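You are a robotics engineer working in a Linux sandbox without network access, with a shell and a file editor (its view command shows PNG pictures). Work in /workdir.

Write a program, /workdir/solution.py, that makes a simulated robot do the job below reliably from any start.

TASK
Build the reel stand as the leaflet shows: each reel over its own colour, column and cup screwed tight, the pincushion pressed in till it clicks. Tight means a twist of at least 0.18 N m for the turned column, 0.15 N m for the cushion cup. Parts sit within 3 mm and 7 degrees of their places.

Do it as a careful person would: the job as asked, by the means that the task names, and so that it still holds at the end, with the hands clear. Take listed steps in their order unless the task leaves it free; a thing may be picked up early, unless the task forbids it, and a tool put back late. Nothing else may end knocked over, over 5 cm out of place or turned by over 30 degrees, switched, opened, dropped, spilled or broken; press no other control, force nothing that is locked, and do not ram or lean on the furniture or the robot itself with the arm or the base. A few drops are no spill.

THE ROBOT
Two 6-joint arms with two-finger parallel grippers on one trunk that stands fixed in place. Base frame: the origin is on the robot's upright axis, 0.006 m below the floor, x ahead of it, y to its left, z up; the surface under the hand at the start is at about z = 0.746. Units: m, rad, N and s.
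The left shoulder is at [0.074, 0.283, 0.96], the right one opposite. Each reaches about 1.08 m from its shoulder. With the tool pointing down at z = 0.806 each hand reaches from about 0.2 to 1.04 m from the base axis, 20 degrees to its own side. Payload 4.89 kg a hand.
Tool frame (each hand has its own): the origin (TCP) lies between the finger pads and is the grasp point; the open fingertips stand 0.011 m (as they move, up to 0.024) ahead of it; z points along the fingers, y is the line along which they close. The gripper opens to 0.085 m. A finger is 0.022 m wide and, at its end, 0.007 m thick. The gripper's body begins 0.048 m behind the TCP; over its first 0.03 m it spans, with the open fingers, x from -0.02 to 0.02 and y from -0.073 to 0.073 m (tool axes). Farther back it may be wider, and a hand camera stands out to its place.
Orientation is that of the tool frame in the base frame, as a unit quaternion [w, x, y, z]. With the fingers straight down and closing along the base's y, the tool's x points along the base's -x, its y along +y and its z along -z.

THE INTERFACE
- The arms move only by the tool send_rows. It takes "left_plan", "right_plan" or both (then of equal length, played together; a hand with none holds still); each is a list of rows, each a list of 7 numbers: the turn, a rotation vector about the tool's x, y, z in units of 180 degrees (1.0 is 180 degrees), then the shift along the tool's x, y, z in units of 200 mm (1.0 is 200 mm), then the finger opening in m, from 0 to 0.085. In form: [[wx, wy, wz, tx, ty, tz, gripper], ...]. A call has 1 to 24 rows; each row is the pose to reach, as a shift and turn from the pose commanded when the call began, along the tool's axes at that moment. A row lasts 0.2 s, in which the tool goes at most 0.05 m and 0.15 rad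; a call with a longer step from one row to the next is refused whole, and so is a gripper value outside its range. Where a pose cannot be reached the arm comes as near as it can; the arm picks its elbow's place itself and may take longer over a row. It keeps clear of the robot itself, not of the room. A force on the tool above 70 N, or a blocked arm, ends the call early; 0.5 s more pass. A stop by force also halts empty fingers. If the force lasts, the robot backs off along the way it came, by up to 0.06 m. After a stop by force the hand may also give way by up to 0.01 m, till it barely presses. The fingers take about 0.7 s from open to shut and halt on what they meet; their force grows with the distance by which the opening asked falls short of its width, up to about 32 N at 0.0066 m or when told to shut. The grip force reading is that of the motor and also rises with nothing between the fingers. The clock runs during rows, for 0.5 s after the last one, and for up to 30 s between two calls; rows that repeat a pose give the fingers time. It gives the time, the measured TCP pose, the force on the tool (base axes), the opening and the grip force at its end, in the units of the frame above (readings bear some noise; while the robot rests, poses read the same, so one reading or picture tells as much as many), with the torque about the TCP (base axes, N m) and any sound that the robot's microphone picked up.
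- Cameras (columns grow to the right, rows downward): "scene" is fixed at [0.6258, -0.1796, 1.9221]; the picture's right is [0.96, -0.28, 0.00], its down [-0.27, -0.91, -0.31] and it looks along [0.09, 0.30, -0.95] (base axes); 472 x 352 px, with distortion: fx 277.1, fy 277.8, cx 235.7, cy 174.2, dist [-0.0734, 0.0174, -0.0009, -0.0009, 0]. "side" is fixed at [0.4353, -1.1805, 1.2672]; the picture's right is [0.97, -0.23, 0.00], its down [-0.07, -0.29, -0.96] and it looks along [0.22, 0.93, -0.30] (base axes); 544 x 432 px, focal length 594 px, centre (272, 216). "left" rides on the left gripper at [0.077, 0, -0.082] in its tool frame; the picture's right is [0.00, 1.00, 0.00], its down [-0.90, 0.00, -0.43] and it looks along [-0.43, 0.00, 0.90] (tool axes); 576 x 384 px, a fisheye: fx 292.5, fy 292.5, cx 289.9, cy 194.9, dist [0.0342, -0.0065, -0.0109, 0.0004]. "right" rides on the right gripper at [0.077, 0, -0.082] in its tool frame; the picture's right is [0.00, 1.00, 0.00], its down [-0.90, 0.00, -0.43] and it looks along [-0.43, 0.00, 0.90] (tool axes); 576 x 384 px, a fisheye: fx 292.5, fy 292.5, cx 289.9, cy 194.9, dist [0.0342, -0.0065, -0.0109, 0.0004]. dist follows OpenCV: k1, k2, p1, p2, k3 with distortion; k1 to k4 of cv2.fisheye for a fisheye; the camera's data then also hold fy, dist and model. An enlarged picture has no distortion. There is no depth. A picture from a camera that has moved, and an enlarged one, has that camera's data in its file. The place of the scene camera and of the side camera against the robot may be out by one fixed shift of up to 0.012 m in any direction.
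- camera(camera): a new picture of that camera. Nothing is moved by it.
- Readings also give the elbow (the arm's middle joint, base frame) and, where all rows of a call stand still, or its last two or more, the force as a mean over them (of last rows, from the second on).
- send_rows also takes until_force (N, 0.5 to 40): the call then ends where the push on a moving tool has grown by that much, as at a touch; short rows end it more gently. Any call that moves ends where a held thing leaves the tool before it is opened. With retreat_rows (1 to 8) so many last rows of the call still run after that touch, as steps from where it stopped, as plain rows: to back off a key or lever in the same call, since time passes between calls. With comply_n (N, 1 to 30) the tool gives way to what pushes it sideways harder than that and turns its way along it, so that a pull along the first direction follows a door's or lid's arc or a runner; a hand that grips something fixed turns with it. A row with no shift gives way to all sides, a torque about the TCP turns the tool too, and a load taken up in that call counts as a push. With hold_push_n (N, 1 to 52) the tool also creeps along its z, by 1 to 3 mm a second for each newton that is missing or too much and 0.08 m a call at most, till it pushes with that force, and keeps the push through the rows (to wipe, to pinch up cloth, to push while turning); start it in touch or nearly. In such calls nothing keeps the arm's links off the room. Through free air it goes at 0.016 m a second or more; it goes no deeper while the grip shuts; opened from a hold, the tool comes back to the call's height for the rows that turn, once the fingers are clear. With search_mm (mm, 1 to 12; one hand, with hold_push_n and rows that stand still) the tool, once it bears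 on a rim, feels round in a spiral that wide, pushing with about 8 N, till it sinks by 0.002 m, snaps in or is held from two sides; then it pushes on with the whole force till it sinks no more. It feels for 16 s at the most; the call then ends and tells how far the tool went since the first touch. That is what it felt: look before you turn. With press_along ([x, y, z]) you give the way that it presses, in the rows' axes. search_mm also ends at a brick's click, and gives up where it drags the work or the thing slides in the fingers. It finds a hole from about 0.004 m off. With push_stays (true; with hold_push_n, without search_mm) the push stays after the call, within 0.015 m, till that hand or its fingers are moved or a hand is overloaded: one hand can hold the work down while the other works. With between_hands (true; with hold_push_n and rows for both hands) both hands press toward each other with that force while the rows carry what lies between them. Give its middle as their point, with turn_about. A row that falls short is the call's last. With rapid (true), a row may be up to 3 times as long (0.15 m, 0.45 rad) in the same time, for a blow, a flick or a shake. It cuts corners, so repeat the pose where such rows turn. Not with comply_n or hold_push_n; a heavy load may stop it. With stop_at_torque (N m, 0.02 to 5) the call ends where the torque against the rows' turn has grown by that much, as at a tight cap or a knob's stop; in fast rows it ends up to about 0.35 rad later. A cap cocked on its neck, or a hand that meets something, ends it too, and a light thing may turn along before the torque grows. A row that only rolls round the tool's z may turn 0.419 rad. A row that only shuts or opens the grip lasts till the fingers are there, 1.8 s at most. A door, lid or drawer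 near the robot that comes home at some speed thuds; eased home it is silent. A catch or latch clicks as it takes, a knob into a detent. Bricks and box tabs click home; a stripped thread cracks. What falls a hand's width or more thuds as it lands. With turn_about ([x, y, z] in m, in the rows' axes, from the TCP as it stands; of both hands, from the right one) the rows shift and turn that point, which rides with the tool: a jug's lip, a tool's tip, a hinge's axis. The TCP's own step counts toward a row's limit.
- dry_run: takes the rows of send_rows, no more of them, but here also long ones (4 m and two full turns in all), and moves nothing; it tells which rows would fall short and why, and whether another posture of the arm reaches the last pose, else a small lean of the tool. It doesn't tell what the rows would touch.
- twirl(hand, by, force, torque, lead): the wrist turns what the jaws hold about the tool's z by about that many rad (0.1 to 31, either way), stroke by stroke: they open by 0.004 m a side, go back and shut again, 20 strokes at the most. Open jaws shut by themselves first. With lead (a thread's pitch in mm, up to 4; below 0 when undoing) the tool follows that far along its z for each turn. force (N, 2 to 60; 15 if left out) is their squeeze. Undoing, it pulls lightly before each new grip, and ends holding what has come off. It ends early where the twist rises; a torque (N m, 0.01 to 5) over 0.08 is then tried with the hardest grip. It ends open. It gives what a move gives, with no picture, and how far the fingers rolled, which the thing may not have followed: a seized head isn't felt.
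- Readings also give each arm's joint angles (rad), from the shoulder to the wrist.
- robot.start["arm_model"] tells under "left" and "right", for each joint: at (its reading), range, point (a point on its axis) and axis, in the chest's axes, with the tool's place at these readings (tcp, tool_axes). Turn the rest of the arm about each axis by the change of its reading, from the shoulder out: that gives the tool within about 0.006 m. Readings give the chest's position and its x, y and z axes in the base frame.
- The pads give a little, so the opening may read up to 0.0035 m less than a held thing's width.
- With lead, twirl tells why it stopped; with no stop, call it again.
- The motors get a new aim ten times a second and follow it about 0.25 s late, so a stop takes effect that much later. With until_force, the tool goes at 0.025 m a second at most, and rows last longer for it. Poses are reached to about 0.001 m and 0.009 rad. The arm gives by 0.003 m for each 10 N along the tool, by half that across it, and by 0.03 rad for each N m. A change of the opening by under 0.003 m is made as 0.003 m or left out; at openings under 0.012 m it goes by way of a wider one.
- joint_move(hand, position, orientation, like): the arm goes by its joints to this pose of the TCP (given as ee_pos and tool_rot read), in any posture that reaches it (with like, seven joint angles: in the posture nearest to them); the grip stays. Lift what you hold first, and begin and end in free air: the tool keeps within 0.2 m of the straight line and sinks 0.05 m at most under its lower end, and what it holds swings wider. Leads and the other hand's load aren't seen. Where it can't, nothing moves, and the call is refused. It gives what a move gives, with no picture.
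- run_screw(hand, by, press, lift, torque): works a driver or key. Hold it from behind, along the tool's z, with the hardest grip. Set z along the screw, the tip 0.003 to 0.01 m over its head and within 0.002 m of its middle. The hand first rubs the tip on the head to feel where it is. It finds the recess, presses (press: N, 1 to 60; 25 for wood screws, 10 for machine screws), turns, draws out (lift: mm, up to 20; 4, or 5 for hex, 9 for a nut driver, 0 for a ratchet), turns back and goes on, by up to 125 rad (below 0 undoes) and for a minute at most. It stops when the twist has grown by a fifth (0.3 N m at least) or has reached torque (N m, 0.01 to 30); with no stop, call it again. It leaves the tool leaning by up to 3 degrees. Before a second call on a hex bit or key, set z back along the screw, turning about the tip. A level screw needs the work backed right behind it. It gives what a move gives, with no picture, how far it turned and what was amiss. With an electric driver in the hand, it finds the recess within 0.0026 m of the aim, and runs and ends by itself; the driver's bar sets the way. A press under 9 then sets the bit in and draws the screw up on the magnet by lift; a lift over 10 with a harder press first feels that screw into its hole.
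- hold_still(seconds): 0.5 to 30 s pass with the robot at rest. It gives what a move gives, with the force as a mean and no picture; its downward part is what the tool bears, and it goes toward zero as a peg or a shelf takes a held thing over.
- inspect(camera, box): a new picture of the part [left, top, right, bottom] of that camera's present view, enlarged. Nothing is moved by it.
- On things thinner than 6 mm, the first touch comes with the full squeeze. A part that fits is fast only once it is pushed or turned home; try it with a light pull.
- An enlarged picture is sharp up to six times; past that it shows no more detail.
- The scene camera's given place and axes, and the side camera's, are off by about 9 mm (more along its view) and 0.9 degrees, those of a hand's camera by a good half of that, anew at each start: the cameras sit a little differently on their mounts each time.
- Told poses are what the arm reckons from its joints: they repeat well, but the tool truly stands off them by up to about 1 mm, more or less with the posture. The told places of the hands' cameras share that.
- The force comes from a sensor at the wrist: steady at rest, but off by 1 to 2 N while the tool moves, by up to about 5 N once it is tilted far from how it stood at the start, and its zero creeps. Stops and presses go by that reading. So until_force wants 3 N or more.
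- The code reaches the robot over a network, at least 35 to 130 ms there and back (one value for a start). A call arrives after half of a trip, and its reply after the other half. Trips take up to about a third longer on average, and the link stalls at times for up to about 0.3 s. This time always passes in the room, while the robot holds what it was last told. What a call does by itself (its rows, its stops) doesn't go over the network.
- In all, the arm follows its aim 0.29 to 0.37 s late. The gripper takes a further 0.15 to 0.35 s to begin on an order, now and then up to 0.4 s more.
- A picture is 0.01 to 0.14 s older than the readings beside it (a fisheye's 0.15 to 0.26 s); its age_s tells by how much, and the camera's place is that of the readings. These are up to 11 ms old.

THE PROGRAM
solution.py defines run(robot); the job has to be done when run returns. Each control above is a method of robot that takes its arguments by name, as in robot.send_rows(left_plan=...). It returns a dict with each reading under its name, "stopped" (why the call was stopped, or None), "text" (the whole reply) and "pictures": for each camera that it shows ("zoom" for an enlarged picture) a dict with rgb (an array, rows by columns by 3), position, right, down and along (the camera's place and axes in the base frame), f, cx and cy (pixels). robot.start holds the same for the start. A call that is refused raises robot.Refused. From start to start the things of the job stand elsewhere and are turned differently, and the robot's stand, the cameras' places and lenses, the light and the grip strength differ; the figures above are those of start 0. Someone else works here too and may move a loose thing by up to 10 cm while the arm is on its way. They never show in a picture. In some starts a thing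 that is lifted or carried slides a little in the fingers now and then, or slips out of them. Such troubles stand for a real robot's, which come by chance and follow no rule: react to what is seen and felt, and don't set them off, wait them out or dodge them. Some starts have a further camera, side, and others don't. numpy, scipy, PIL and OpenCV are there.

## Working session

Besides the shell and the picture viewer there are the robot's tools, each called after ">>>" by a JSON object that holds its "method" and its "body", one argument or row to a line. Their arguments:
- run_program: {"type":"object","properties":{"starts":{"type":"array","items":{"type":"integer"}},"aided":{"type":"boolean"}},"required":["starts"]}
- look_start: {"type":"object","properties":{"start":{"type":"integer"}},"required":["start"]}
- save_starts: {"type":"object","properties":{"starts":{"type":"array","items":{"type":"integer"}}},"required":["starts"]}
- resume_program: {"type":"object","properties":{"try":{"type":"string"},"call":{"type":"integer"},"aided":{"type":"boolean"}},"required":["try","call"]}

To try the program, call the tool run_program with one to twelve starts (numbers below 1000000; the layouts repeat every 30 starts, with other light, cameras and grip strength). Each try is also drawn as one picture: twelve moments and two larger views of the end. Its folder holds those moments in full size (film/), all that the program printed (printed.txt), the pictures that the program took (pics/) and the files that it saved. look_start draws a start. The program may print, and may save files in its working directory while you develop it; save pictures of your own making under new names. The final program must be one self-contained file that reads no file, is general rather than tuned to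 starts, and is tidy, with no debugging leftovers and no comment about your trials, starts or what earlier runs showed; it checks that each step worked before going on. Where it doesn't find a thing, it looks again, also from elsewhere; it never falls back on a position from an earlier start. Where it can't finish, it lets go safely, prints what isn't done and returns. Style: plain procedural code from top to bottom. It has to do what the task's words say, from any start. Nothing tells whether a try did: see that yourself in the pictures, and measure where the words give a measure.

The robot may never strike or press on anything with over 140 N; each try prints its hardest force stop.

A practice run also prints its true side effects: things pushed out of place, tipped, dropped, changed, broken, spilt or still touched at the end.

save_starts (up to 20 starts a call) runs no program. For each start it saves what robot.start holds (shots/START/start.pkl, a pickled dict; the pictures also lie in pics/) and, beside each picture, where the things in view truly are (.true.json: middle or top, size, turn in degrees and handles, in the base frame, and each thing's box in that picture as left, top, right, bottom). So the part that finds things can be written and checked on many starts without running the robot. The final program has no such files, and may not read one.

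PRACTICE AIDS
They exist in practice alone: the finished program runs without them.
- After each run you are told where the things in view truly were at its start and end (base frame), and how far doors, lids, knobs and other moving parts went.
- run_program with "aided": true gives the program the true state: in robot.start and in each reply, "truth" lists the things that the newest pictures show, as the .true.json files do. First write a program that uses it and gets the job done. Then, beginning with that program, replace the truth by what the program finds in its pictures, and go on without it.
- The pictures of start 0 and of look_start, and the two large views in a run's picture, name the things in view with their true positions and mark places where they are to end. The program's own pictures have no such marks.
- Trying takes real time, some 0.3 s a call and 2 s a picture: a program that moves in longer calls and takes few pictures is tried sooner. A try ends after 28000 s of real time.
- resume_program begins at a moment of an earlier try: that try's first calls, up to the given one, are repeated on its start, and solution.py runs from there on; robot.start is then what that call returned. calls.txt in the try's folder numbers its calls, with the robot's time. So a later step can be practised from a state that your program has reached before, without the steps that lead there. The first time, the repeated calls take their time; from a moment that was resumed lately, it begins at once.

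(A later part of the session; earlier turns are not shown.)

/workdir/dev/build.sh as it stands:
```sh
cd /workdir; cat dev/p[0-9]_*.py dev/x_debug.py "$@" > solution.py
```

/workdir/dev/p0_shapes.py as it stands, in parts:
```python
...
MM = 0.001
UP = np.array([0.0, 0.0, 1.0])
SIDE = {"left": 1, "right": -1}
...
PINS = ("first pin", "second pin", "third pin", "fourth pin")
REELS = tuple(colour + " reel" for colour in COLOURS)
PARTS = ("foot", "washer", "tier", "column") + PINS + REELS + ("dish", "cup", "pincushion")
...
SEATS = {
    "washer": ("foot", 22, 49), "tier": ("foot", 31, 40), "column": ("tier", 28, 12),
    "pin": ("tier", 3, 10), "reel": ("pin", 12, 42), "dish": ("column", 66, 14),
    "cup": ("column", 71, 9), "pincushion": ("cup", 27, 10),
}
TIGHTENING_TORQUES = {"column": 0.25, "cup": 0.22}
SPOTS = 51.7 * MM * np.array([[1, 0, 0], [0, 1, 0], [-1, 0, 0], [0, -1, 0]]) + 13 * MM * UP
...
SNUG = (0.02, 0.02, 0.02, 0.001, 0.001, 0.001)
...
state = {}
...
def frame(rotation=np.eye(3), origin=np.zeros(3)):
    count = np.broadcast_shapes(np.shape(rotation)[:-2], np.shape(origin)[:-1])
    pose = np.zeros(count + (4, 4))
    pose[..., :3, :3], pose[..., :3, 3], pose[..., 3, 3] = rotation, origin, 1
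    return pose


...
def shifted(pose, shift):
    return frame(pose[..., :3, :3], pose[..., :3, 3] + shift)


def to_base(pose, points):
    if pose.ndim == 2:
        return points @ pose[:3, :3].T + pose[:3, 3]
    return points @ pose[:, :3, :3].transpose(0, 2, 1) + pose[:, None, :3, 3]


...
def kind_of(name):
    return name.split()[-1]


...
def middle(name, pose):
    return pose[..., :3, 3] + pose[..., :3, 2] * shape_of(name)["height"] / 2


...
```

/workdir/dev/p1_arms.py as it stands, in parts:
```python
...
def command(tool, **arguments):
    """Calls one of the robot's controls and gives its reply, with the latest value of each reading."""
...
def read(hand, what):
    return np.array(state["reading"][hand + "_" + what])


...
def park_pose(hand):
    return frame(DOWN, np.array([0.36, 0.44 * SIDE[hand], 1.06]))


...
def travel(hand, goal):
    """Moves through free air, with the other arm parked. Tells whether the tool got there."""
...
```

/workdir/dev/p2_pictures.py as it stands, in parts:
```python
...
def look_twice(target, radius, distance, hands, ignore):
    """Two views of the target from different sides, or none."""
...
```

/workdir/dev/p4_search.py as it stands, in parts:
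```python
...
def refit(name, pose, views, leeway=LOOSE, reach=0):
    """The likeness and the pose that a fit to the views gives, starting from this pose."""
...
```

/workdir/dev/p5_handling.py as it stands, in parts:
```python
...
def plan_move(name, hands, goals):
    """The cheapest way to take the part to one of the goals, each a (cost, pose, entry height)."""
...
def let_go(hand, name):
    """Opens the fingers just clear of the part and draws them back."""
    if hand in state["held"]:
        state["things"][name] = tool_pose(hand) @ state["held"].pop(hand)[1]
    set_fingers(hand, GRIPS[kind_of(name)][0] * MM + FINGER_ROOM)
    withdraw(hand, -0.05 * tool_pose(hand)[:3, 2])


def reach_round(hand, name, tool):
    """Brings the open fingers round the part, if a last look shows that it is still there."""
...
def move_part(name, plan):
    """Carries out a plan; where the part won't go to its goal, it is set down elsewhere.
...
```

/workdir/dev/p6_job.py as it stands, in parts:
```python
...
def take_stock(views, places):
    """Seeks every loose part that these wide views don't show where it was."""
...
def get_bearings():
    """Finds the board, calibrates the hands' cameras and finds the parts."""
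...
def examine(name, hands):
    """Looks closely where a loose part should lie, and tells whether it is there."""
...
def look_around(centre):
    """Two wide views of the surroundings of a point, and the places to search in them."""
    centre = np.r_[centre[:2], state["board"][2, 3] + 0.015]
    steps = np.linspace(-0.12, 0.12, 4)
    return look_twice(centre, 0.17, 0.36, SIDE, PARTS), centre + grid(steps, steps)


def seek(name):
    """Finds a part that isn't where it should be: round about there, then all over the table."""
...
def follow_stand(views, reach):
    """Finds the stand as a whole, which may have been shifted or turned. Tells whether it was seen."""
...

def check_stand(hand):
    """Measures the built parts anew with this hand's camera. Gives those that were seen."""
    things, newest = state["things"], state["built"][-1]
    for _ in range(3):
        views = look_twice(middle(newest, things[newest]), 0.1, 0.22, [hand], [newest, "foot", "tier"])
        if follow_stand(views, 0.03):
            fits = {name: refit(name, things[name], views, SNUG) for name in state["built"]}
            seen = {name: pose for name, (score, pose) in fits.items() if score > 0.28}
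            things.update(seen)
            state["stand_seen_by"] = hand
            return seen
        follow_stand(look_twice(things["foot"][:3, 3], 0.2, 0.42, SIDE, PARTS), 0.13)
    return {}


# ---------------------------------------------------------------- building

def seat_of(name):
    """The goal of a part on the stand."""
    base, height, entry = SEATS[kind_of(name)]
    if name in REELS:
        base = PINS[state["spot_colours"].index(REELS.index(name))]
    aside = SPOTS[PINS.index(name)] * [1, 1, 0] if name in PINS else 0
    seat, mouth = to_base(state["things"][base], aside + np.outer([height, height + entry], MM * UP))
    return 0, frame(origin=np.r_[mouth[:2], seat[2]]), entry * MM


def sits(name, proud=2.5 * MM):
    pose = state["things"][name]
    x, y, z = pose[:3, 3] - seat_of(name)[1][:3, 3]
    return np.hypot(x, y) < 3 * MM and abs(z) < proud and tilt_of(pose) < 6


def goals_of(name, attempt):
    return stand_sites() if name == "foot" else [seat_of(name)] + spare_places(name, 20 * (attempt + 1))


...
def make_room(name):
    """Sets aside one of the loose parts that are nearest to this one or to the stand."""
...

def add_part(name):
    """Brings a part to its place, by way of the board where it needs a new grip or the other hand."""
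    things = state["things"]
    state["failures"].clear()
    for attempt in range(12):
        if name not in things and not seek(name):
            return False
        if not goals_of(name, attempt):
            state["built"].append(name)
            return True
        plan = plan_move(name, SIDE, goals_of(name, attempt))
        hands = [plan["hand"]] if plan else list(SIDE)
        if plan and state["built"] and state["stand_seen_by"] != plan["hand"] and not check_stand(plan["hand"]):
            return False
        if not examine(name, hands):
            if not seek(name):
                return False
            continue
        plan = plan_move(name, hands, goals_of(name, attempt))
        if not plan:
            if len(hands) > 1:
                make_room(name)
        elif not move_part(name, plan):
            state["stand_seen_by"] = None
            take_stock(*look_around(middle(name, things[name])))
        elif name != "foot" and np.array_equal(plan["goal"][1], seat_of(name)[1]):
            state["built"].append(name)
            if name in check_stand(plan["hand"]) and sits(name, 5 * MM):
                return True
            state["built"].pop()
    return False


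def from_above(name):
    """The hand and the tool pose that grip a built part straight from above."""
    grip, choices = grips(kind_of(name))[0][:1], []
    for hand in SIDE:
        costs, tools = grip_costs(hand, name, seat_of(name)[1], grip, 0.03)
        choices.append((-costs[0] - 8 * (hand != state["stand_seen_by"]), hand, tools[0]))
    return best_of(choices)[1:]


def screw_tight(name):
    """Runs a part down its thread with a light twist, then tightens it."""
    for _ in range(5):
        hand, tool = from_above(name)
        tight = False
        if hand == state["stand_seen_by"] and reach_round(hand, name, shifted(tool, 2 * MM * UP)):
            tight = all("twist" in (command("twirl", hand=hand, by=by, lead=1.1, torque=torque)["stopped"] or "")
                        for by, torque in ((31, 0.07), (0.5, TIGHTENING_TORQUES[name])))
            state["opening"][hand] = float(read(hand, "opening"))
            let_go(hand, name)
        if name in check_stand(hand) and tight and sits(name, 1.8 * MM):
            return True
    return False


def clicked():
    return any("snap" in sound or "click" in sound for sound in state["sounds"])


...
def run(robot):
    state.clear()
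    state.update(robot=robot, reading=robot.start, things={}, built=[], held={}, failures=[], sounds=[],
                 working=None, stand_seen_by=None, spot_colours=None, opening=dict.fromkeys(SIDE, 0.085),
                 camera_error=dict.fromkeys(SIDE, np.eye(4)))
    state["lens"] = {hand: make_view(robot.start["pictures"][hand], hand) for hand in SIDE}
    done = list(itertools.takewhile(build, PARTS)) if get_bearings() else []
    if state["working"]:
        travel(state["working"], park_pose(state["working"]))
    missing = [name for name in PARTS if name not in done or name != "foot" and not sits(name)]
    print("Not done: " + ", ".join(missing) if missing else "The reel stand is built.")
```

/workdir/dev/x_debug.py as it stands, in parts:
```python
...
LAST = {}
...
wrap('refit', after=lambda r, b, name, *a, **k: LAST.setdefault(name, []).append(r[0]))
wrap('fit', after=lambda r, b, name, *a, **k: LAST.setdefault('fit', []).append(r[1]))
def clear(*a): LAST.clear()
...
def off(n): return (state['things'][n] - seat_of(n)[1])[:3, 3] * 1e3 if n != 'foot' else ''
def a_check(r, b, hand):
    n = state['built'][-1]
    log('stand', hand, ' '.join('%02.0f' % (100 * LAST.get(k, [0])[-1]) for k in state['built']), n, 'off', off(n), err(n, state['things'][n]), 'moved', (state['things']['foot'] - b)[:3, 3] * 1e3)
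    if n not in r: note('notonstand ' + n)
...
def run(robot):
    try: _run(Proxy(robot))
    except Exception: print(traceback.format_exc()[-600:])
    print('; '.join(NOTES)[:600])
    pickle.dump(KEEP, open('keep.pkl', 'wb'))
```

```bash
cd /workdir && python3 - <<'E'
p='dev/p6_job.py'; s=open(p).read()
old=s[s.index('def check_stand('):s.index('def sits(')]
new='''def check_stand(hand):
    """Measures the stand and its uppermost parts anew with this hand's camera. Gives those seen."""
    things, built = state["things"], state["built"]
    uppermost = [name for name in built if name not in map(base_of, built[1:])]
    state["seen"], state["stand_seen_by"] = {}, None
    for _ in range(3):
        views = look_twice(middle(built[-1], things[built[-1]]), 0.1, 0.22, [hand], [built[-1], "foot", "tier"])
        if follow_stand(views, 0.03):
            fits = {name: refit(name, things[name], views, SNUG) for name in uppermost}
            state["seen"] = {name: pose for name, (score, pose) in fits.items() if score > 0.28}
            state["stand_seen_by"] = hand
            break
        follow_stand(look_twice(things["foot"][:3, 3], 0.2, 0.42, SIDE, PARTS), 0.13)
    things.update(state["seen"])
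    return state["seen"]


# ---------------------------------------------------------------- building

def base_of(name):
    return PINS[state["spot_colours"].index(REELS.index(name))] if name in REELS else SEATS[kind_of(name)][0]


def seat_of(name):
    """The goal of a part on the stand."""
    _, height, entry = SEATS[kind_of(name)]
    aside = SPOTS[PINS.index(name)] * [1, 1, 0] if name in PINS else 0
    seat, mouth = to_base(state["things"][base_of(name)], aside + np.outer([height, height + entry], MM * UP))
    return 0, frame(origin=np.r_[mouth[:2], seat[2]]), entry * MM


'''
s=s.replace(old,new)
old=s[s.index('def add_part('):s.index('def from_above(')]
new='''def add_part(name):
    """Brings a part to its place, by way of the board where it needs a new grip or the other hand."""
    things = state["things"]
    state["failures"].clear()
    for attempt in range(12):
        if name not in things and not seek(name):
            return False
        if not goals_of(name, attempt):
            state["built"].append(name)
            return True
        plan = plan_move(name, SIDE, goals_of(name, attempt))
        hands = [plan["hand"]] if plan else list(SIDE)
        if plan and state["built"] and state["stand_seen_by"] != plan["hand"]:
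            check_stand(plan["hand"])
            if not state["stand_seen_by"]:
                return False
        if not examine(name, hands):
            if not seek(name):
                return False
            continue
        if name != "foot" and sits(name, 5 * MM):
            state["built"].append(name)
            return True
        if name in REELS and not make_sure_of(base_of(name)):
            return False
        plan = plan_move(name, hands, goals_of(name, attempt))
        if not plan:
            if len(hands) > 1:
                make_room(name)
        elif not move_part(name, plan):
            state["stand_seen_by"] = None
            take_stock(*look_around(middle(name, things[name])))
        elif name != "foot" and np.array_equal(plan["goal"][1], seat_of(name)[1]):
            state["built"].append(name)
            if name in check_stand(plan["hand"]) and sits(name, 5 * MM):
                return True
            state["built"].pop()
    return False


def make_sure_of(name):
    """Examines a built part that the last look at the stand didn't show, and puts it back if it is off."""
    if name in state["seen"]:
        return True
    state["built"].remove(name)
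    return add_part(name)


'''
s=s.replace(old,new)
old=s[s.index('def screw_tight('):s.index('def clicked(')]
new='''def twist_reached(hand, angle, torque):
    stopped = command("twirl", hand=hand, by=angle, lead=1.1, torque=torque)["stopped"]
    state["opening"][hand] = float(read(hand, "opening"))
    return "twist" in (stopped or "")


def screw_tight(name):
    """Runs a part down its thread with a light twist, then tightens it."""
    for _ in range(5):
        hand, tool = from_above(name)
        tight = False
        if hand == state["stand_seen_by"] and reach_round(hand, name, shifted(tool, 2 * MM * UP)):
            run_down = twist_reached(hand, 31, 0.07) or not state["reading"]["stopped"] and twist_reached(hand, 12, 0.07)
            tight = run_down and twist_reached(hand, 0.5, TIGHTENING_TORQUES[name])
            let_go(hand, name)
        if name in check_stand(hand) and tight and sits(name, 1.8 * MM):
            return True
    return False


'''
s=s.replace(old,new)
old=s[s.index('    done = list(itertools.takewhile'):]
new='''    done = list(itertools.takewhile(build, PARTS)) if get_bearings() else []
    missing = [name for name in PARTS if name not in done or name in REELS and not make_sure_of(name)]
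    if state["working"]:
        travel(state["working"], park_pose(state["working"]))
    print("Not done: " + ", ".join(missing) if missing else "The reel stand is built.")
'''
s=s.replace(old,new)
open(p,'w').write(s)
p='dev/x_debug.py'; s=open(p).read()
s=s.replace("""' '.join('%02.0f' % (100 * LAST.get(k, [0])[-1]) for k in state['built'])""","""'%02.0f:' % (100 * max(LAST.get('whole', [0]))), ' '.join('%02.0f' % (100 * LAST[k][-1]) for k in state['built'] if k in LAST)""")
s=s.replace("""LAST.setdefault('fit', []).append(r[1]))""","""LAST.setdefault('whole' if k.get('riders') else 'fit', []).append(r[1].mean() if k.get('riders') else r[1]))""")
s=s.replace("""    print('; '.join(NOTES)[:600])""","""    print('; '.join(NOTES)[:300])""")
open(p,'w').write(s)
E
bash dev/build.sh; python3 -c "import solution"
```

```text
(no output)
```

>>> {"method": "run_program", "body": {
  "starts": [122,149,146,126,125,139,121,133,135,147,148,138],
  "aided": true
}}

```text
start 122: the program ran to its end; ended at 1155 s after 457 calls; force stops 0; side effects: none; picture: runs/019_start122/film.png
truly, at the start (base frame, m): iron foot middle [0.616, 0.08, 0.792], turned -133.0 degrees; brass washer middle [0.755, 0.224, 0.76], turned -115.0 degrees; reel tier middle [0.704, 0.511, 0.767], turned 103.0 degrees; button dish middle [0.604, 0.365, 0.762], turned -131.0 degrees; reel pin middle [0.805, -0.088, 0.785], turned -87.0 degrees; cotton reel middle [0.763, -0.217, 0.773], turned -97.0 degrees; reel pin middle [0.855, -0.085, 0.785], turned -87.0 degrees; cotton reel middle [0.932, -0.136, 0.763], turned 83.0 degrees; reel pin middle [0.808, -0.138, 0.785], turned -87.0 degrees; cotton reel middle [0.728, -0.164, 0.773], turned -32.0 degrees; reel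 pin middle [0.858, -0.135, 0.785], turned -87.0 degrees; cotton reel middle [0.846, -0.044, 0.773], turned 94.0 degrees; turned column middle [0.586, 0.27, 0.764], turned -124.0 degrees; cushion cup middle [0.559, 0.48, 0.764], turned 173.0 degrees; velvet pincushion middle [0.711, -0.428, 0.764], turned 149.0 degrees; grey work board middle [0.751, 0.064, 0.757], turned -87.0 degrees
truly, at the end (base frame, m): iron foot middle [0.676, 0.091, 0.792], turned -136.0 degrees; brass washer middle [0.676, 0.091, 0.782], turned -133.0 degrees; reel tier middle [0.676, 0.091, 0.801], turned 57.0 degrees; button dish middle [0.676, 0.091, 0.887], turned -169.0 degrees; reel pin middle [0.727, 0.102, 0.817], turned -44.0 degrees; cotton reel middle [0.687, 0.04, 0.819], turned -24.0 degrees; reel pin middle [0.625, 0.08, 0.817], turned -44.0 degrees; cotton reel middle [0.727, 0.102, 0.819], turned 62.0 degrees; reel pin middle [0.665, 0.142, 0.817], turned -59.0 degrees; cotton reel middle [0.664, 0.142, 0.819], turned 40.0 degrees; reel pin middle [0.687, 0.041, 0.817], turned -14.0 degrees; cotton reel middle [0.625, 0.079, 0.819], turned 48.0 degrees; turned column middle [0.676, 0.091, 0.855], turned -25.0 degrees; cushion cup middle [0.676, 0.091, 0.904], turned 128.0 degrees; velvet pincushion middle [0.676, 0.091, 0.931], turned 105.0 degrees
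The reel stand is built.
STOP:the held thing left the tool@451

start 149: the program ran to its end; ended at 1732 s after 685 calls; force stops 0; side effects: stock shorts was pushed out of place; picture: runs/019_start149/film.png
truly, at the start (base frame, m): iron foot middle [0.493, 0.116, 0.783], turned 67.0 degrees; brass washer middle [0.731, 0.246, 0.753], turned 103.0 degrees; reel tier middle [0.796, 0.405, 0.763], turned 76.0 degrees; button dish middle [0.611, 0.381, 0.755], turned 49.0 degrees; reel pin middle [0.637, -0.088, 0.778], turned -105.0 degrees; cotton reel middle [0.552, -0.229, 0.766], turned -154.0 degrees; reel pin middle [0.685, -0.101, 0.778], turned -105.0 degrees; cotton reel middle [0.403, -0.319, 0.76], turned 91.0 degrees; reel pin middle [0.624, -0.137, 0.778], turned -105.0 degrees; cotton reel middle [0.58, -0.382, 0.754], turned -14.0 degrees; reel pin middle [0.673, -0.149, 0.778], turned -105.0 degrees; cotton reel middle [0.734, -0.209, 0.754], turned 72.0 degrees; turned column middle [0.822, 0.198, 0.757], turned 5.0 degrees; cushion cup middle [0.687, 0.516, 0.757], turned 136.0 degrees; velvet pincushion middle [0.508, -0.312, 0.767], turned -19.0 degrees; folded blue top middle [0.758, -0.435, 0.778], turned -103.0 degrees
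truly, at the end (base frame, m): iron foot middle [0.558, 0.091, 0.784], turned 66.0 degrees; brass washer middle [0.558, 0.091, 0.775], turned 87.0 degrees; reel tier middle [0.558, 0.09, 0.794], turned 45.0 degrees; button dish middle [0.61, 0.381, 0.755], turned 49.0 degrees; reel pin middle [0.636, -0.088, 0.778], turned -106.0 degrees; cotton reel middle [0.552, -0.23, 0.766], turned -154.0 degrees; reel pin middle [0.685, -0.101, 0.778], turned -105.0 degrees; cotton reel middle [0.402, -0.32, 0.76], turned 90.0 degrees; reel pin middle [0.624, -0.137, 0.778], turned -105.0 degrees; cotton reel middle [0.58, -0.382, 0.754], turned -14.0 degrees; reel pin middle [0.673, -0.149, 0.778], turned -105.0 degrees; cotton reel middle [0.734, -0.209, 0.754], turned 72.0 degrees; turned column middle [0.558, 0.091, 0.848], turned 100.0 degrees; cushion cup middle [0.687, 0.516, 0.757], turned 136.0 degrees; velvet pincushion middle [0.507, -0.312, 0.767], turned -19.0 degrees
Not done: first pin, second pin, third pin, fourth pin, blue reel, green reel, yellow reel, red reel, dish, cup, pincushion
lowerfail first pin@178; lowerfail first pin@187; movefail first pin@196; lowerfail first pin@222; lowerfail first pin@231; movefail first pin@240; lowerfail first pin@266; lowerfail first pin@275; movefail first pin@284; lowerfail first pin@310; lowerfail first pin@319; movefail first pin@328; lowe

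start 146: the program ran to its end; ended at 1102 s after 435 calls; force stops 0; side effects: none; picture: runs/019_start146/film.png
truly, at the start (base frame, m): iron foot middle [0.704, -0.121, 0.777], turned 151.0 degrees; brass washer middle [0.647, 0.078, 0.744], turned -73.0 degrees; reel tier middle [0.873, 0.215, 0.756], turned 164.0 degrees; button dish middle [0.71, 0.17, 0.748], turned 102.0 degrees; reel pin middle [0.756, -0.259, 0.77], turned -103.0 degrees; cotton reel middle [0.581, -0.469, 0.759], turned -141.0 degrees; reel pin middle [0.805, -0.271, 0.77], turned -103.0 degrees; cotton reel middle [0.707, -0.252, 0.759], turned 166.0 degrees; reel pin middle [0.744, -0.308, 0.77], turned -103.0 degrees; cotton reel middle [0.677, -0.369, 0.759], turned 120.0 degrees; reel pin middle [0.793, -0.32, 0.77], turned -103.0 degrees; cotton reel middle [0.71, -0.555, 0.746], turned -17.0 degrees; turned column middle [0.869, 0.093, 0.755], turned 30.0 degrees; cushion cup middle [0.711, 0.372, 0.749], turned 30.0 degrees; velvet pincushion middle [0.556, -0.36, 0.759], turned -136.0 degrees; grey work board middle [0.748, -0.098, 0.743], turned -103.0 degrees
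truly, at the end (base frame, m): iron foot middle [0.704, -0.12, 0.777], turned 151.0 degrees; brass washer middle [0.703, -0.12, 0.768], turned -115.0 degrees; reel tier middle [0.705, -0.12, 0.787], turned 106.0 degrees; button dish middle [0.704, -0.12, 0.873], turned 83.0 degrees; reel pin middle [0.75, -0.145, 0.802], turned -104.0 degrees; cotton reel middle [0.679, -0.166, 0.805], turned -81.0 degrees; reel pin middle [0.659, -0.095, 0.802], turned -118.0 degrees; cotton reel middle [0.749, -0.145, 0.805], turned 152.0 degrees; reel pin middle [0.729, -0.075, 0.802], turned -73.0 degrees; cotton reel middle [0.729, -0.076, 0.805], turned -180.0 degrees; reel pin middle [0.679, -0.166, 0.802], turned -60.0 degrees; cotton reel middle [0.658, -0.096, 0.805], turned 96.0 degrees; turned column middle [0.704, -0.12, 0.841], turned 40.0 degrees; cushion cup middle [0.704, -0.12, 0.889], turned -110.0 degrees; velvet pincushion middle [0.704, -0.12, 0.916], turned -122.0 degrees
The reel stand is built.
STOP:the held thing left the tool@429

start 126: the program ran to its end; ended at 1108 s after 434 calls; force stops 0; side effects: none; picture: runs/019_start126/film.png
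truly, at the start (base frame, m): iron foot middle [0.694, 0.328, 0.788], turned 95.0 degrees; brass washer middle [0.575, 0.539, 0.756], turned 21.0 degrees; reel tier middle [0.58, 0.764, 0.766], turned 32.0 degrees; button dish middle [0.408, 0.575, 0.748], turned -60.0 degrees; reel pin middle [0.855, 0.301, 0.781], turned -56.0 degrees; cotton reel middle [0.905, 0.027, 0.769], turned -148.0 degrees; reel pin middle [0.897, 0.328, 0.781], turned -56.0 degrees; cotton reel middle [0.878, 0.074, 0.769], turned -84.0 degrees; reel pin middle [0.883, 0.259, 0.781], turned -56.0 degrees; cotton reel middle [0.727, 0.214, 0.769], turned -136.0 degrees; reel pin middle [0.925, 0.287, 0.781], turned -56.0 degrees; cotton reel middle [0.939, 0.105, 0.769], turned -73.0 degrees; turned column middle [0.755, 0.559, 0.765], turned -106.0 degrees; cushion cup middle [0.412, 0.695, 0.77], turned 108.0 degrees; velvet pincushion middle [0.714, 0.12, 0.763], turned -3.0 degrees; grey work board middle [0.732, 0.404, 0.753], turned -56.0 degrees
truly, at the end (base frame, m): iron foot middle [0.678, 0.351, 0.788], turned 93.0 degrees; brass washer middle [0.677, 0.351, 0.778], turned 6.0 degrees; reel tier middle [0.678, 0.351, 0.797], turned -15.0 degrees; button dish middle [0.677, 0.351, 0.883], turned -96.0 degrees; reel pin middle [0.723, 0.377, 0.813], turned -56.0 degrees; cotton reel middle [0.722, 0.377, 0.815], turned -103.0 degrees; reel pin middle [0.633, 0.325, 0.813], turned -41.0 degrees; cotton reel middle [0.653, 0.395, 0.815], turned -114.0 degrees; reel pin middle [0.652, 0.396, 0.813], turned -86.0 degrees; cotton reel middle [0.633, 0.325, 0.815], turned -121.0 degrees; reel pin middle [0.704, 0.306, 0.813], turned -86.0 degrees; cotton reel middle [0.705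, 0.305, 0.815], turned 29.0 degrees; turned column middle [0.678, 0.351, 0.851], turned 30.0 degrees; cushion cup middle [0.678, 0.351, 0.9], turned 34.0 degrees; velvet pincushion middle [0.678, 0.351, 0.927], turned -11.0 degrees
The reel stand is built.
movefail blue reel@246

start 125: the program ran to its end; ended at 271 s after 127 calls; force stops 0; side effects: none; picture: runs/019_start125/film.png
truly, at the start (base frame, m): iron foot middle [0.703, -0.084, 0.781], turned 70.0 degrees; brass washer middle [0.834, 0.151, 0.75], turned -54.0 degrees; reel tier middle [0.888, 0.27, 0.759], turned -98.0 degrees; button dish middle [0.749, 0.387, 0.752], turned -61.0 degrees; reel pin middle [0.831, -0.192, 0.774], turned -98.0 degrees; cotton reel middle [0.749, -0.388, 0.762], turned -40.0 degrees; reel pin middle [0.88, -0.199, 0.774], turned -98.0 degrees; cotton reel middle [0.642, -0.339, 0.762], turned 5.0 degrees; reel pin middle [0.824, -0.242, 0.774], turned -98.0 degrees; cotton reel middle [0.593, -0.394, 0.75], turned 81.0 degrees; reel pin middle [0.874, -0.248, 0.774], turned -98.0 degrees; cotton reel middle [0.946, -0.276, 0.753], turned 100.0 degrees; turned column middle [0.942, -0.182, 0.749], turned -16.0 degrees; cushion cup middle [0.675, 0.314, 0.753], turned -47.0 degrees; velvet pincushion middle [0.8, -0.316, 0.763], turned 35.0 degrees; grey work board middle [0.807, -0.032, 0.746], turned -98.0 degrees
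truly, at the end (base frame, m): iron foot middle [0.703, -0.084, 0.781], turned 70.0 degrees; brass washer middle [0.834, 0.151, 0.75], turned -54.0 degrees; reel tier middle [0.888, 0.27, 0.759], turned -98.0 degrees; button dish middle [0.749, 0.387, 0.752], turned -61.0 degrees; reel pin middle [0.831, -0.192, 0.774], turned -98.0 degrees; cotton reel middle [0.749, -0.388, 0.762], turned -40.0 degrees; reel pin middle [0.88, -0.199, 0.774], turned -98.0 degrees; cotton reel middle [0.642, -0.339, 0.762], turned 5.0 degrees; reel pin middle [0.824, -0.242, 0.774], turned -98.0 degrees; cotton reel middle [0.593, -0.394, 0.75], turned 81.0 degrees; reel pin middle [0.874, -0.248, 0.774], turned -98.0 degrees; cotton reel middle [0.946, -0.276, 0.753], turned 100.0 degrees; turned column middle [0.942, -0.182, 0.749], turned -16.0 degrees; cushion cup middle [0.675, 0.314, 0.753], turned -47.0 degrees; velvet pincushion middle [0.8, -0.316, 0.763], turned 35.0 degrees
Not done: foot, washer, tier, column, first pin, second pin, third pin, fourth pin, blue reel, green reel, yellow reel, red reel, dish, cup, pincushion

start 139: the program ran to its end; ended at 1047 s after 413 calls; force stops 0; side effects: none; picture: runs/019_start139/film.png
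truly, at the start (base frame, m): iron foot middle [0.649, -0.158, 0.792], turned -29.0 degrees; brass washer middle [0.796, -0.113, 0.761], turned -58.0 degrees; reel tier middle [0.666, 0.172, 0.769], turned -22.0 degrees; button dish middle [0.814, -0.029, 0.763], turned 81.0 degrees; reel pin middle [0.717, -0.442, 0.785], turned -104.0 degrees; cotton reel middle [0.676, -0.657, 0.774], turned -61.0 degrees; reel pin middle [0.765, -0.454, 0.785], turned -104.0 degrees; cotton reel middle [0.621, -0.626, 0.774], turned -133.0 degrees; reel pin middle [0.705, -0.49, 0.785], turned -104.0 degrees; cotton reel middle [0.593, -0.673, 0.774], turned 60.0 degrees; reel pin middle [0.753, -0.502, 0.785], turned -104.0 degrees; cotton reel middle [0.633, -0.449, 0.774], turned 128.0 degrees; turned column middle [0.809, -0.184, 0.77], turned 90.0 degrees; cushion cup middle [0.817, 0.159, 0.764], turned -38.0 degrees; velvet pincushion middle [0.541, -0.425, 0.774], turned 105.0 degrees; folded blue top middle [0.841, -0.788, 0.786], turned -103.0 degrees
truly, at the end (base frame, m): iron foot middle [0.65, -0.158, 0.792], turned -29.0 degrees; brass washer middle [0.65, -0.158, 0.783], turned -43.0 degrees; reel tier middle [0.649, -0.158, 0.802], turned -75.0 degrees; button dish middle [0.65, -0.158, 0.888], turned 75.0 degrees; reel pin middle [0.694, -0.185, 0.817], turned -89.0 degrees; cotton reel middle [0.604, -0.133, 0.82], turned -45.0 degrees; reel pin middle [0.604, -0.132, 0.817], turned -89.0 degrees; cotton reel middle [0.624, -0.204, 0.82], turned -58.0 degrees; reel pin middle [0.675, -0.114, 0.817], turned -43.0 degrees; cotton reel middle [0.693, -0.184, 0.82], turned 135.0 degrees; reel pin middle [0.623, -0.203, 0.817], turned -59.0 degrees; cotton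 reel middle [0.675, -0.114, 0.82], turned 173.0 degrees; turned column middle [0.65, -0.158, 0.855], turned -33.0 degrees; cushion cup middle [0.65, -0.158, 0.904], turned 164.0 degrees; velvet pincushion middle [0.65, -0.158, 0.931], turned 135.0 degrees
The reel stand is built.
STOP:the held thing left the tool@407

start 121: the program ran to its end; ended at 1073 s after 412 calls; force stops 0; side effects: none; picture: runs/019_start121/film.png
truly, at the start (base frame, m): iron foot middle [0.752, -0.014, 0.778], turned -96.0 degrees; brass washer middle [0.796, 0.165, 0.747], turned 133.0 degrees; reel tier middle [0.725, 0.455, 0.754], turned 90.0 degrees; button dish middle [0.6, 0.26, 0.739], turned 100.0 degrees; reel pin middle [0.813, -0.149, 0.771], turned -91.0 degrees; cotton reel middle [0.878, -0.246, 0.759], turned -126.0 degrees; reel pin middle [0.863, -0.151, 0.771], turned -91.0 degrees; cotton reel middle [0.759, -0.244, 0.759], turned -168.0 degrees; reel pin middle [0.811, -0.199, 0.771], turned -91.0 degrees; cotton reel middle [0.632, -0.217, 0.759], turned -31.0 degrees; reel pin middle [0.861, -0.201, 0.771], turned -91.0 degrees; cotton reel middle [0.649, -0.445, 0.748], turned -10.0 degrees; turned column middle [0.879, -0.084, 0.756], turned -102.0 degrees; cushion cup middle [0.629, 0.34, 0.75], turned 12.0 degrees; velvet pincushion middle [0.599, -0.057, 0.753], turned 99.0 degrees; grey work board middle [0.772, 0.007, 0.743], turned -91.0 degrees
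truly, at the end (base frame, m): iron foot middle [0.752, -0.014, 0.778], turned -97.0 degrees; brass washer middle [0.752, -0.013, 0.769], turned 118.0 degrees; reel tier middle [0.752, -0.014, 0.787], turned 60.0 degrees; button dish middle [0.752, -0.014, 0.874], turned 80.0 degrees; reel pin middle [0.802, -0.001, 0.803], turned -78.0 degrees; cotton reel middle [0.766, -0.064, 0.805], turned 9.0 degrees; reel pin middle [0.702, -0.027, 0.803], turned -78.0 degrees; cotton reel middle [0.802, -0.001, 0.805], turned -153.0 degrees; reel pin middle [0.739, 0.036, 0.803], turned -19.0 degrees; cotton reel middle [0.739, 0.036, 0.805], turned 44.0 degrees; reel pin middle [0.765, -0.064, 0.803], turned -137.0 degrees; cotton reel middle [0.702, -0.027, 0.805], turned 135.0 degrees; turned column middle [0.752, -0.014, 0.841], turned -160.0 degrees; cushion cup middle [0.752, -0.014, 0.89], turned -31.0 degrees; velvet pincushion middle [0.752, -0.014, 0.917], turned 135.0 degrees
The reel stand is built.
STOP:the held thing left the tool@406

start 133: the program ran to its end; ended at 1123 s after 435 calls; force stops 0; side effects: none; picture: runs/019_start133/film.png
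truly, at the start (base frame, m): iron foot middle [0.69, 0.077, 0.79], turned -3.0 degrees; brass washer middle [0.589, -0.065, 0.754], turned 69.0 degrees; reel tier middle [0.867, 0.394, 0.768], turned 72.0 degrees; button dish middle [0.667, 0.366, 0.756], turned -135.0 degrees; reel pin middle [0.77, -0.138, 0.783], turned -101.0 degrees; cotton reel middle [0.62, -0.125, 0.771], turned 140.0 degrees; reel pin middle [0.819, -0.148, 0.783], turned -101.0 degrees; cotton reel middle [0.618, -0.208, 0.771], turned -87.0 degrees; reel pin middle [0.76, -0.187, 0.783], turned -101.0 degrees; cotton reel middle [0.622, -0.372, 0.771], turned -80.0 degrees; reel pin middle [0.809, -0.197, 0.783], turned -101.0 degrees; cotton reel middle [0.755, -0.09, 0.771], turned -77.0 degrees; turned column middle [0.757, 0.178, 0.768], turned -52.0 degrees; cushion cup middle [0.753, 0.47, 0.762], turned 92.0 degrees; velvet pincushion middle [0.527, -0.247, 0.765], turned 27.0 degrees; grey work board middle [0.756, 0.023, 0.755], turned -101.0 degrees
truly, at the end (base frame, m): iron foot middle [0.683, 0.038, 0.79], turned -18.0 degrees; brass washer middle [0.683, 0.038, 0.781], turned 55.0 degrees; reel tier middle [0.683, 0.039, 0.799], turned 45.0 degrees; button dish middle [0.683, 0.038, 0.886], turned -157.0 degrees; reel pin middle [0.734, 0.038, 0.815], turned -45.0 degrees; cotton reel middle [0.734, 0.038, 0.817], turned 140.0 degrees; reel pin middle [0.631, 0.039, 0.815], turned -101.0 degrees; cotton reel middle [0.683, 0.09, 0.817], turned -27.0 degrees; reel pin middle [0.683, 0.09, 0.815], turned -55.0 degrees; cotton reel middle [0.632, 0.039, 0.817], turned -50.0 degrees; reel pin middle [0.682, -0.013, 0.815], turned -40.0 degrees; cotton reel middle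 [0.683, -0.014, 0.817], turned -77.0 degrees; turned column middle [0.683, 0.038, 0.853], turned 159.0 degrees; cushion cup middle [0.683, 0.038, 0.902], turned 33.0 degrees; velvet pincushion middle [0.683, 0.038, 0.929], turned 43.0 degrees
The reel stand is built.

start 135: the program ran to its end; ended at 1204 s after 477 calls; force stops 0; side effects: none; picture: runs/019_start135/film.png
truly, at the start (base frame, m): iron foot middle [0.818, -0.11, 0.784], turned 138.0 degrees; brass washer middle [0.649, 0.133, 0.751], turned 77.0 degrees; reel tier middle [0.845, 0.294, 0.762], turned -79.0 degrees; button dish middle [0.705, 0.318, 0.755], turned 82.0 degrees; reel pin middle [0.822, -0.231, 0.777], turned -92.0 degrees; cotton reel middle [0.764, -0.254, 0.765], turned -143.0 degrees; reel pin middle [0.872, -0.233, 0.777], turned -92.0 degrees; cotton reel middle [0.84, -0.403, 0.765], turned -80.0 degrees; reel pin middle [0.821, -0.281, 0.777], turned -92.0 degrees; cotton reel middle [0.623, -0.291, 0.755], turned -175.0 degrees; reel pin middle [0.871, -0.283, 0.777], turned -92.0 degrees; cotton reel middle [0.629, -0.182, 0.755], turned -25.0 degrees; turned column middle [0.909, 0.069, 0.762], turned -135.0 degrees; cushion cup middle [0.619, 0.291, 0.756], turned -3.0 degrees; velvet pincushion middle [0.564, -0.457, 0.756], turned 76.0 degrees; grey work board middle [0.782, -0.075, 0.749], turned -92.0 degrees
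truly, at the end (base frame, m): iron foot middle [0.738, -0.059, 0.784], turned 153.0 degrees; brass washer middle [0.738, -0.059, 0.775], turned 48.0 degrees; reel tier middle [0.738, -0.059, 0.793], turned -105.0 degrees; button dish middle [0.738, -0.059, 0.88], turned 51.0 degrees; reel pin middle [0.783, -0.032, 0.809], turned -92.0 degrees; cotton reel middle [0.782, -0.032, 0.811], turned 3.0 degrees; reel pin middle [0.693, -0.085, 0.809], turned -78.0 degrees; cotton reel middle [0.711, -0.013, 0.811], turned -110.0 degrees; reel pin middle [0.712, -0.013, 0.809], turned -139.0 degrees; cotton reel middle [0.693, -0.085, 0.811], turned -160.0 degrees; reel pin middle [0.764, -0.103, 0.809], turned -121.0 degrees; cotton reel middle [0.764, -0.103, 0.811], turned -70.0 degrees; turned column middle [0.738, -0.059, 0.847], turned 135.0 degrees; cushion cup middle [0.738, -0.059, 0.896], turned -45.0 degrees; velvet pincushion middle [0.738, -0.059, 0.923], turned 91.0 degrees
The reel stand is built.
STOP:heard: thud | the held thing@323; thud@323; lowerfail red reel@323; lost red reel@324; lowerfail red reel@324; movefail red reel@326; STOP:the held thing left the tool@471

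start 147: the program ran to its end; ended at 1158 s after 467 calls; force stops 0; side effects: none; picture: runs/019_start147/film.png
truly, at the start (base frame, m): iron foot middle [0.644, -0.185, 0.795], turned 79.0 degrees; brass washer middle [0.676, -0.316, 0.764], turned 111.0 degrees; reel tier middle [0.857, 0.078, 0.773], turned -100.0 degrees; button dish middle [0.854, 0.225, 0.756], turned -51.0 degrees; reel pin middle [0.779, -0.38, 0.788], turned -100.0 degrees; cotton reel middle [0.82, -0.48, 0.776], turned 135.0 degrees; reel pin middle [0.828, -0.389, 0.788], turned -100.0 degrees; cotton reel middle [0.778, -0.339, 0.776], turned -165.0 degrees; reel pin middle [0.77, -0.429, 0.788], turned -100.0 degrees; cotton reel middle [0.685, -0.526, 0.776], turned 153.0 degrees; reel pin middle [0.819, -0.438, 0.788], turned -100.0 degrees; cotton reel middle [0.698, -0.436, 0.776], turned -176.0 degrees; turned column middle [0.734, 0.013, 0.773], turned -171.0 degrees; cushion cup middle [0.715, 0.244, 0.767], turned -81.0 degrees; velvet pincushion middle [0.599, -0.583, 0.777], turned -18.0 degrees; grey work board middle [0.762, -0.22, 0.76], turned -100.0 degrees
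truly, at the end (base frame, m): iron foot middle [0.698, -0.146, 0.795], turned 79.0 degrees; brass washer middle [0.698, -0.145, 0.786], turned 126.0 degrees; reel tier middle [0.699, -0.145, 0.804], turned -120.0 degrees; button dish middle [0.698, -0.145, 0.891], turned -161.0 degrees; reel pin middle [0.749, -0.132, 0.82], turned -85.0 degrees; cotton reel middle [0.686, -0.096, 0.822], turned -59.0 degrees; reel pin middle [0.648, -0.159, 0.82], turned -86.0 degrees; cotton reel middle [0.648, -0.158, 0.822], turned -151.0 degrees; reel pin middle [0.686, -0.096, 0.82], turned -7.0 degrees; cotton reel middle [0.712, -0.195, 0.822], turned 108.0 degrees; reel pin middle [0.712, -0.195, 0.82], turned -149.0 degrees; cotton reel middle [0.748, -0.132, 0.822], turned -161.0 degrees; turned column middle [0.698, -0.146, 0.858], turned -10.0 degrees; cushion cup middle [0.698, -0.146, 0.907], turned 123.0 degrees; velvet pincushion middle [0.698, -0.146, 0.934], turned 12.0 degrees
The reel stand is built.
STOP:the held thing left the tool@128; lowerfail column@128; lost column@129; lowerfail column@129; movefail column@131; unseen yellow reel@311; seek yellow reel True@319

start 148: the program ran to its end; ended at 1092 s after 423 calls; force stops 0; side effects: none; picture: runs/019_start148/film.png
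truly, at the start (base frame, m): iron foot middle [0.723, 0.002, 0.777], turned 42.0 degrees; brass washer middle [0.8, 0.182, 0.746], turned 91.0 degrees; reel tier middle [0.813, 0.428, 0.755], turned -176.0 degrees; button dish middle [0.723, 0.229, 0.748], turned -5.0 degrees; reel pin middle [0.87, -0.151, 0.77], turned -87.0 degrees; cotton reel middle [0.816, -0.449, 0.746], turned 178.0 degrees; reel pin middle [0.92, -0.148, 0.77], turned -87.0 degrees; cotton reel middle [0.923, -0.263, 0.758], turned -43.0 degrees; reel pin middle [0.873, -0.201, 0.77], turned -87.0 degrees; cotton reel middle [0.797, -0.228, 0.758], turned -142.0 degrees; reel pin middle [0.923, -0.198, 0.77], turned -87.0 degrees; cotton reel middle [0.688, -0.405, 0.748], turned -37.0 degrees; turned column middle [0.899, -0.114, 0.755], turned -171.0 degrees; cushion cup middle [0.648, 0.271, 0.749], turned 71.0 degrees; velvet pincushion middle [0.678, -0.305, 0.753], turned -60.0 degrees; grey work board middle [0.817, 0.002, 0.742], turned -87.0 degrees
truly, at the end (base frame, m): iron foot middle [0.723, 0.002, 0.777], turned 42.0 degrees; brass washer middle [0.723, 0.001, 0.768], turned 76.0 degrees; reel tier middle [0.723, 0.002, 0.786], turned 151.0 degrees; button dish middle [0.723, 0.001, 0.873], turned -30.0 degrees; reel pin middle [0.709, 0.051, 0.802], turned -28.0 degrees; cotton reel middle [0.774, 0.015, 0.804], turned 90.0 degrees; reel pin middle [0.737, -0.049, 0.802], turned -19.0 degrees; cotton reel middle [0.709, 0.051, 0.804], turned 52.0 degrees; reel pin middle [0.673, -0.013, 0.802], turned -74.0 degrees; cotton reel middle [0.673, -0.013, 0.804], turned -127.0 degrees; reel pin middle [0.773, 0.015, 0.802], turned -73.0 degrees; cotton reel middle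 [0.737, -0.049, 0.804], turned 38.0 degrees; turned column middle [0.723, 0.002, 0.84], turned 43.0 degrees; cushion cup middle [0.723, 0.002, 0.889], turned 40.0 degrees; velvet pincushion middle [0.723, 0.002, 0.916], turned -45.0 degrees
The reel stand is built.
notonstand fourth pin@225; STOP:the held thing left the tool@417

start 138: the program ran to its end; ended at 1167 s after 456 calls; force stops 0; side effects: none; picture: runs/019_start138/film.png
truly, at the start (base frame, m): iron foot middle [0.754, 0.116, 0.787], turned -48.0 degrees; brass washer middle [0.925, 0.147, 0.756], turned -132.0 degrees; reel tier middle [0.859, 0.445, 0.766], turned 166.0 degrees; button dish middle [0.741, 0.313, 0.758], turned -9.0 degrees; reel pin middle [0.826, -0.081, 0.78], turned -94.0 degrees; cotton reel middle [0.716, -0.045, 0.769], turned -103.0 degrees; reel pin middle [0.876, -0.084, 0.78], turned -94.0 degrees; cotton reel middle [0.765, -0.105, 0.769], turned 122.0 degrees; reel pin middle [0.823, -0.131, 0.78], turned -94.0 degrees; cotton reel middle [0.603, -0.289, 0.756], turned -88.0 degrees; reel pin middle [0.873, -0.134, 0.78], turned -94.0 degrees; cotton reel middle [0.661, -0.208, 0.769], turned -9.0 degrees; turned column middle [0.793, 0.23, 0.765], turned -121.0 degrees; cushion cup middle [0.644, 0.366, 0.76], turned -144.0 degrees; velvet pincushion middle [0.575, 0.004, 0.759], turned 121.0 degrees; grey work board middle [0.792, 0.077, 0.753], turned -94.0 degrees
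truly, at the end (base frame, m): iron foot middle [0.719, 0.098, 0.787], turned -48.0 degrees; brass washer middle [0.72, 0.098, 0.778], turned -147.0 degrees; reel tier middle [0.72, 0.098, 0.797], turned 150.0 degrees; button dish middle [0.72, 0.097, 0.883], turned -30.0 degrees; reel pin middle [0.734, 0.047, 0.812], turned -5.0 degrees; cotton reel middle [0.769, 0.111, 0.815], turned -103.0 degrees; reel pin middle [0.706, 0.148, 0.812], turned -95.0 degrees; cotton reel middle [0.706, 0.147, 0.815], turned -148.0 degrees; reel pin middle [0.77, 0.111, 0.812], turned -155.0 degrees; cotton reel middle [0.669, 0.084, 0.815], turned 19.0 degrees; reel pin middle [0.669, 0.084, 0.812], turned -79.0 degrees; cotton reel middle [0.734, 0.048, 0.815], turned 66.0 degrees; turned column middle [0.719, 0.098, 0.85], turned 164.0 degrees; cushion cup middle [0.719, 0.098, 0.899], turned 171.0 degrees; velvet pincushion middle [0.719, 0.098, 0.926], turned -60.0 degrees
The reel stand is built.
STOP:the held thing left the tool@450
```

```bash
cd /workdir && cat runs/019_start125/log.txt | cut -c1-200; echo; awk '/BUILD tier/{p=1} p' runs/019_start149/log.txt | head -52 | cut -c1-200
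```

```text
[34 69] calibrate right False [17.8] at [708. -90. 782.] err [ 5.2 -5.8  1.1] tilt 0.7/0
[65 135] calibrate right False [17.6] at [698. -86. 781.] err [-5.2 -1.9  0.2] tilt 2.1/0
[96 201] calibrate right False [19.7] at [707. -87. 789.] err [ 4.  -2.9  7.6] tilt 4.3/0
[126 266] calibrate right False [16.8] at [697. -84. 784.] err [-5.9 -0.2  2.9] tilt 4.8/0

[91 207] BUILD tier
[95 214] examine tier left 0.58 at [796. 405. 763.] err [-0.   0.1 -0.1] tilt 0.2/0
[95 214] move tier left pitch 0 lean 0 pad [-0. -5.] to [559.4  91.4 780.2] T0 entry 0.04
[99 223]       send_ 7 p [796.3 405.  788.5] F [ 0.  -0.1  0.2] o 0.0416  
[99 223]   reach True ['0.74'] [ 0.4 -0.2  0.1]
[103 229]   hold True 0.79 0.79 0.79 o 0.03 moved [ 0.1 -0.1  0.4] 0.1 at [796. 405. 782.] err [-0.3  0.9 -0.6] tilt 0.3/0
[106 234]   hold True 0.78 0.78 0.78 o 0.03 moved [-0.  -0.1 -0.1] 0.1 at [559.  92. 850.] err [ 0.1  0.6 -0.4] tilt 0.4/0
[108 240]       send_ 7 p [560.1  91.3 819.3] F [0.4 0.2 1. ] o 0.03 STOP touch
[108 240]   lower True [ 0.4  0.3 -0.9]
[114 250] stand left 75: 00 54 tier off [ 0.4  0.1 -0.9] at [559.  91. 794.] err [ 0.5  0.5 -0.2] tilt 0.1/0 moved [-0.3 -0.4  0.4]
[114 250] BUILD column
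[118 257] examine column left 0.59 at [822. 199. 757.] err [ 0.4  0.6 -0.3] tilt 99.7/100
[118 257] move column left pitch 60 lean 40 pad [-5. -3.] to [559.5  91.5 807.8] T0 entry 0.012
[122 269]       send_ 7 p [824.4 191.4 775.8] F [0.1 0.1 0.6] o 0.0392  
[122 269]   reach True ['0.51'] [ 0.9 -0.6  0.3]
[126 279]   hold True 0.56 0.56 0.56 o 0.0267 moved [-0.4 -0.3  0.9] 1.1 at [822. 199. 775.] err [ 0.3  0.6 -1. ] tilt 100.6/101
[129 285]   hold True 0.57 0.57 0.57 o 0.0267 moved [0.3 0.2 0.2] 0.9 at [559.  92. 873.] err [ 1.8 -0.6 -0.3] tilt 0.8/1
[131 289]       send_ 7 p [540.1 100.4 855.4] F [-1.4 -2.7  2.6] o 0.0265 STOP touch
[131 289]   lower True [ 0.3 -0.6  3.5]
[137 299] stand left 56: 00 30 40 column off [ 0.2 -0.3  3.5] at [559.  91. 852.] err [ 0.3 -0.   0.5] tilt 0.3/0 moved [-0.3 -0.7  0.2]
[140 307]       send_ 7 p [559.4  91.  864.1] F [ 0.5 -0.3  0.6] o 0.0384  
[140 307]   reach True ['0.73'] [ 0.1 -0.1  0.4]
[141 316]       twirl 31 1.1 0.07 p [559.6  91.6 863.4] F [0.1 0.3 0.4] o 0.0265 STOP fingers rolled: 0.0 | strokes: 0 | stopped: the jaws are shut, and hold nothing
[147 326] stand left 58: 00 33 50 column off [0.3 0.  3.4] at [559.  91. 851.] err [0.3 0.2 0.4] tilt 0.2/0 moved [ 1.   0.4 -0. ]
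[150 334]       send_ 7 p [558.1  91.6 863.9] F [ 0.1 -0.2  0.4] o 0.0384  
[150 334]   reach True ['0.74'] [-1.   0.5  0.2]
[151 400]       twirl 31 1.1 0.07 p [558.8  91.3 861.8] F [ 0.  -0.6 -0.8] o 0.0416  fingers rolled: 15.359 | strokes: 6
[152 435]       twirl 12 1.1 0.07 p [559.1  91.3 861.9] F [-0.5 -0.2 -0.1] o 0.0396 STOP fingers rolled: 3.159 | strokes: 4 | stopped: the twist at the wrist rose to the torque asked for
[153 449]       twirl 0.5 1.1 0.25 p [559.2  91.2 862.2] F [ 0.1 -0.5 -0.5] o 0.0405 STOP fingers rolled: 0.14 | strokes: 2 | stopped: the twist at the wrist rose to the torque asked for
[159 458] stand left 48: 00 31 39 column off [0.1 0.1 1. ] at [559.  91. 849.] err [0.8 0.5 0.7] tilt 0.4/0 moved [-0.6 -0.  -0.3]
[159 458] BUILD first pin
[163 466] examine first pin left 0.64 at [638. -88. 778.] err [ 0.8 -0.2 -0.3] tilt 0.1/0
[163 466] move first pin left pitch 0 lean 0 pad [-0. -9.] to [559.1 142.7 782.4] T0 entry 0.01
[167 476]       send_ 7 p [638.  -87.9 804.8] F [-0.7  0.1  0.4] o 0.0172  
[167 476]   reach True ['0.72'] [ 0.2  0.2 -0. ]
[171 482]   hold True 0.53 0.52 0.51 o 0.006 moved [0.3 0.3 0.5] 0.2 at [637. -88. 797.] err [0.4 0.3 0.1] tilt 0.3/0
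[174 487]   hold True 0.49 0.49 0.46 o 0.006 moved [-0.3 -0.4  0.2] 0.6 at [559. 142. 836.] err [ 0.8  0.2 -0.7] tilt 0.8/1
[176 491]       send_ 7 p [559.3 142.8 849.2] F [ 0.3 -0.3  1.8] o 0.006 STOP touch
[177 508]       send_ 9 5 p [564.6 143.4 847.8] F [-0.9 -0.4  7.9] o 0.006  the left tool went since the first touch: [0.0051, 0.0006, -0.0008]
[178 510]   lower False [ 4.7  0.9 21.5]
[178 510] NOTE lowerfail first pin
[180 511]   hold True 0.36 0.36 0.31 o 0.006 moved [-0.1  0.3  0.1] 0.0 at [564. 143. 831.] err [ 0.2 -0.5 -1.2] tilt 0.3/0
[183 514]   hold True 0.53 0.54 0.47 o 0.006 moved [-0.1  0.2 -0.3] 0.2 at [560. 143. 835.] err [ 0.5 -0.3 -1.3] tilt 0.4/1
[185 517]       send_ 7 p [559.8 142.9 848.2] F [ 0.2 -0.3  1.7] o 0.006 STOP touch
[186 535]       send_ 9 5 p [563.6 142.3 847.9] F [-1.4  0.   7.8] o 0.006  the left tool went since the first touch: [0.0048, -0.0009, 0.0]
[187 536]   lower False [ 4.5 -0.7 21.6]
[187 536] NOTE lowerfail first pin
[189 538]   hold True 0.46 0.45 0.04 o 0.006 moved [0.1 0.3 0.4] 0.1 at [564. 142. 831.] err [ 0.6  0.2 -1.3] tilt 0.1/0
[192 543]   hold True 0.67 0.67 0.66 o 0.006 moved [-0.2 -0.2  0.5] 0.4 at [639. -89. 803.] err [ 0.6  0.3 -0.9] tilt 0.4/0
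[194 547]       send_ 7 p [637.4 -88.7 804.5] F [ 0.3 -0.4  1.3] o 0.006 STOP touch
[194 547]   lower True [ 0.6 -0.3 -2.2]
[196 552] NOTE movefail first pin
```

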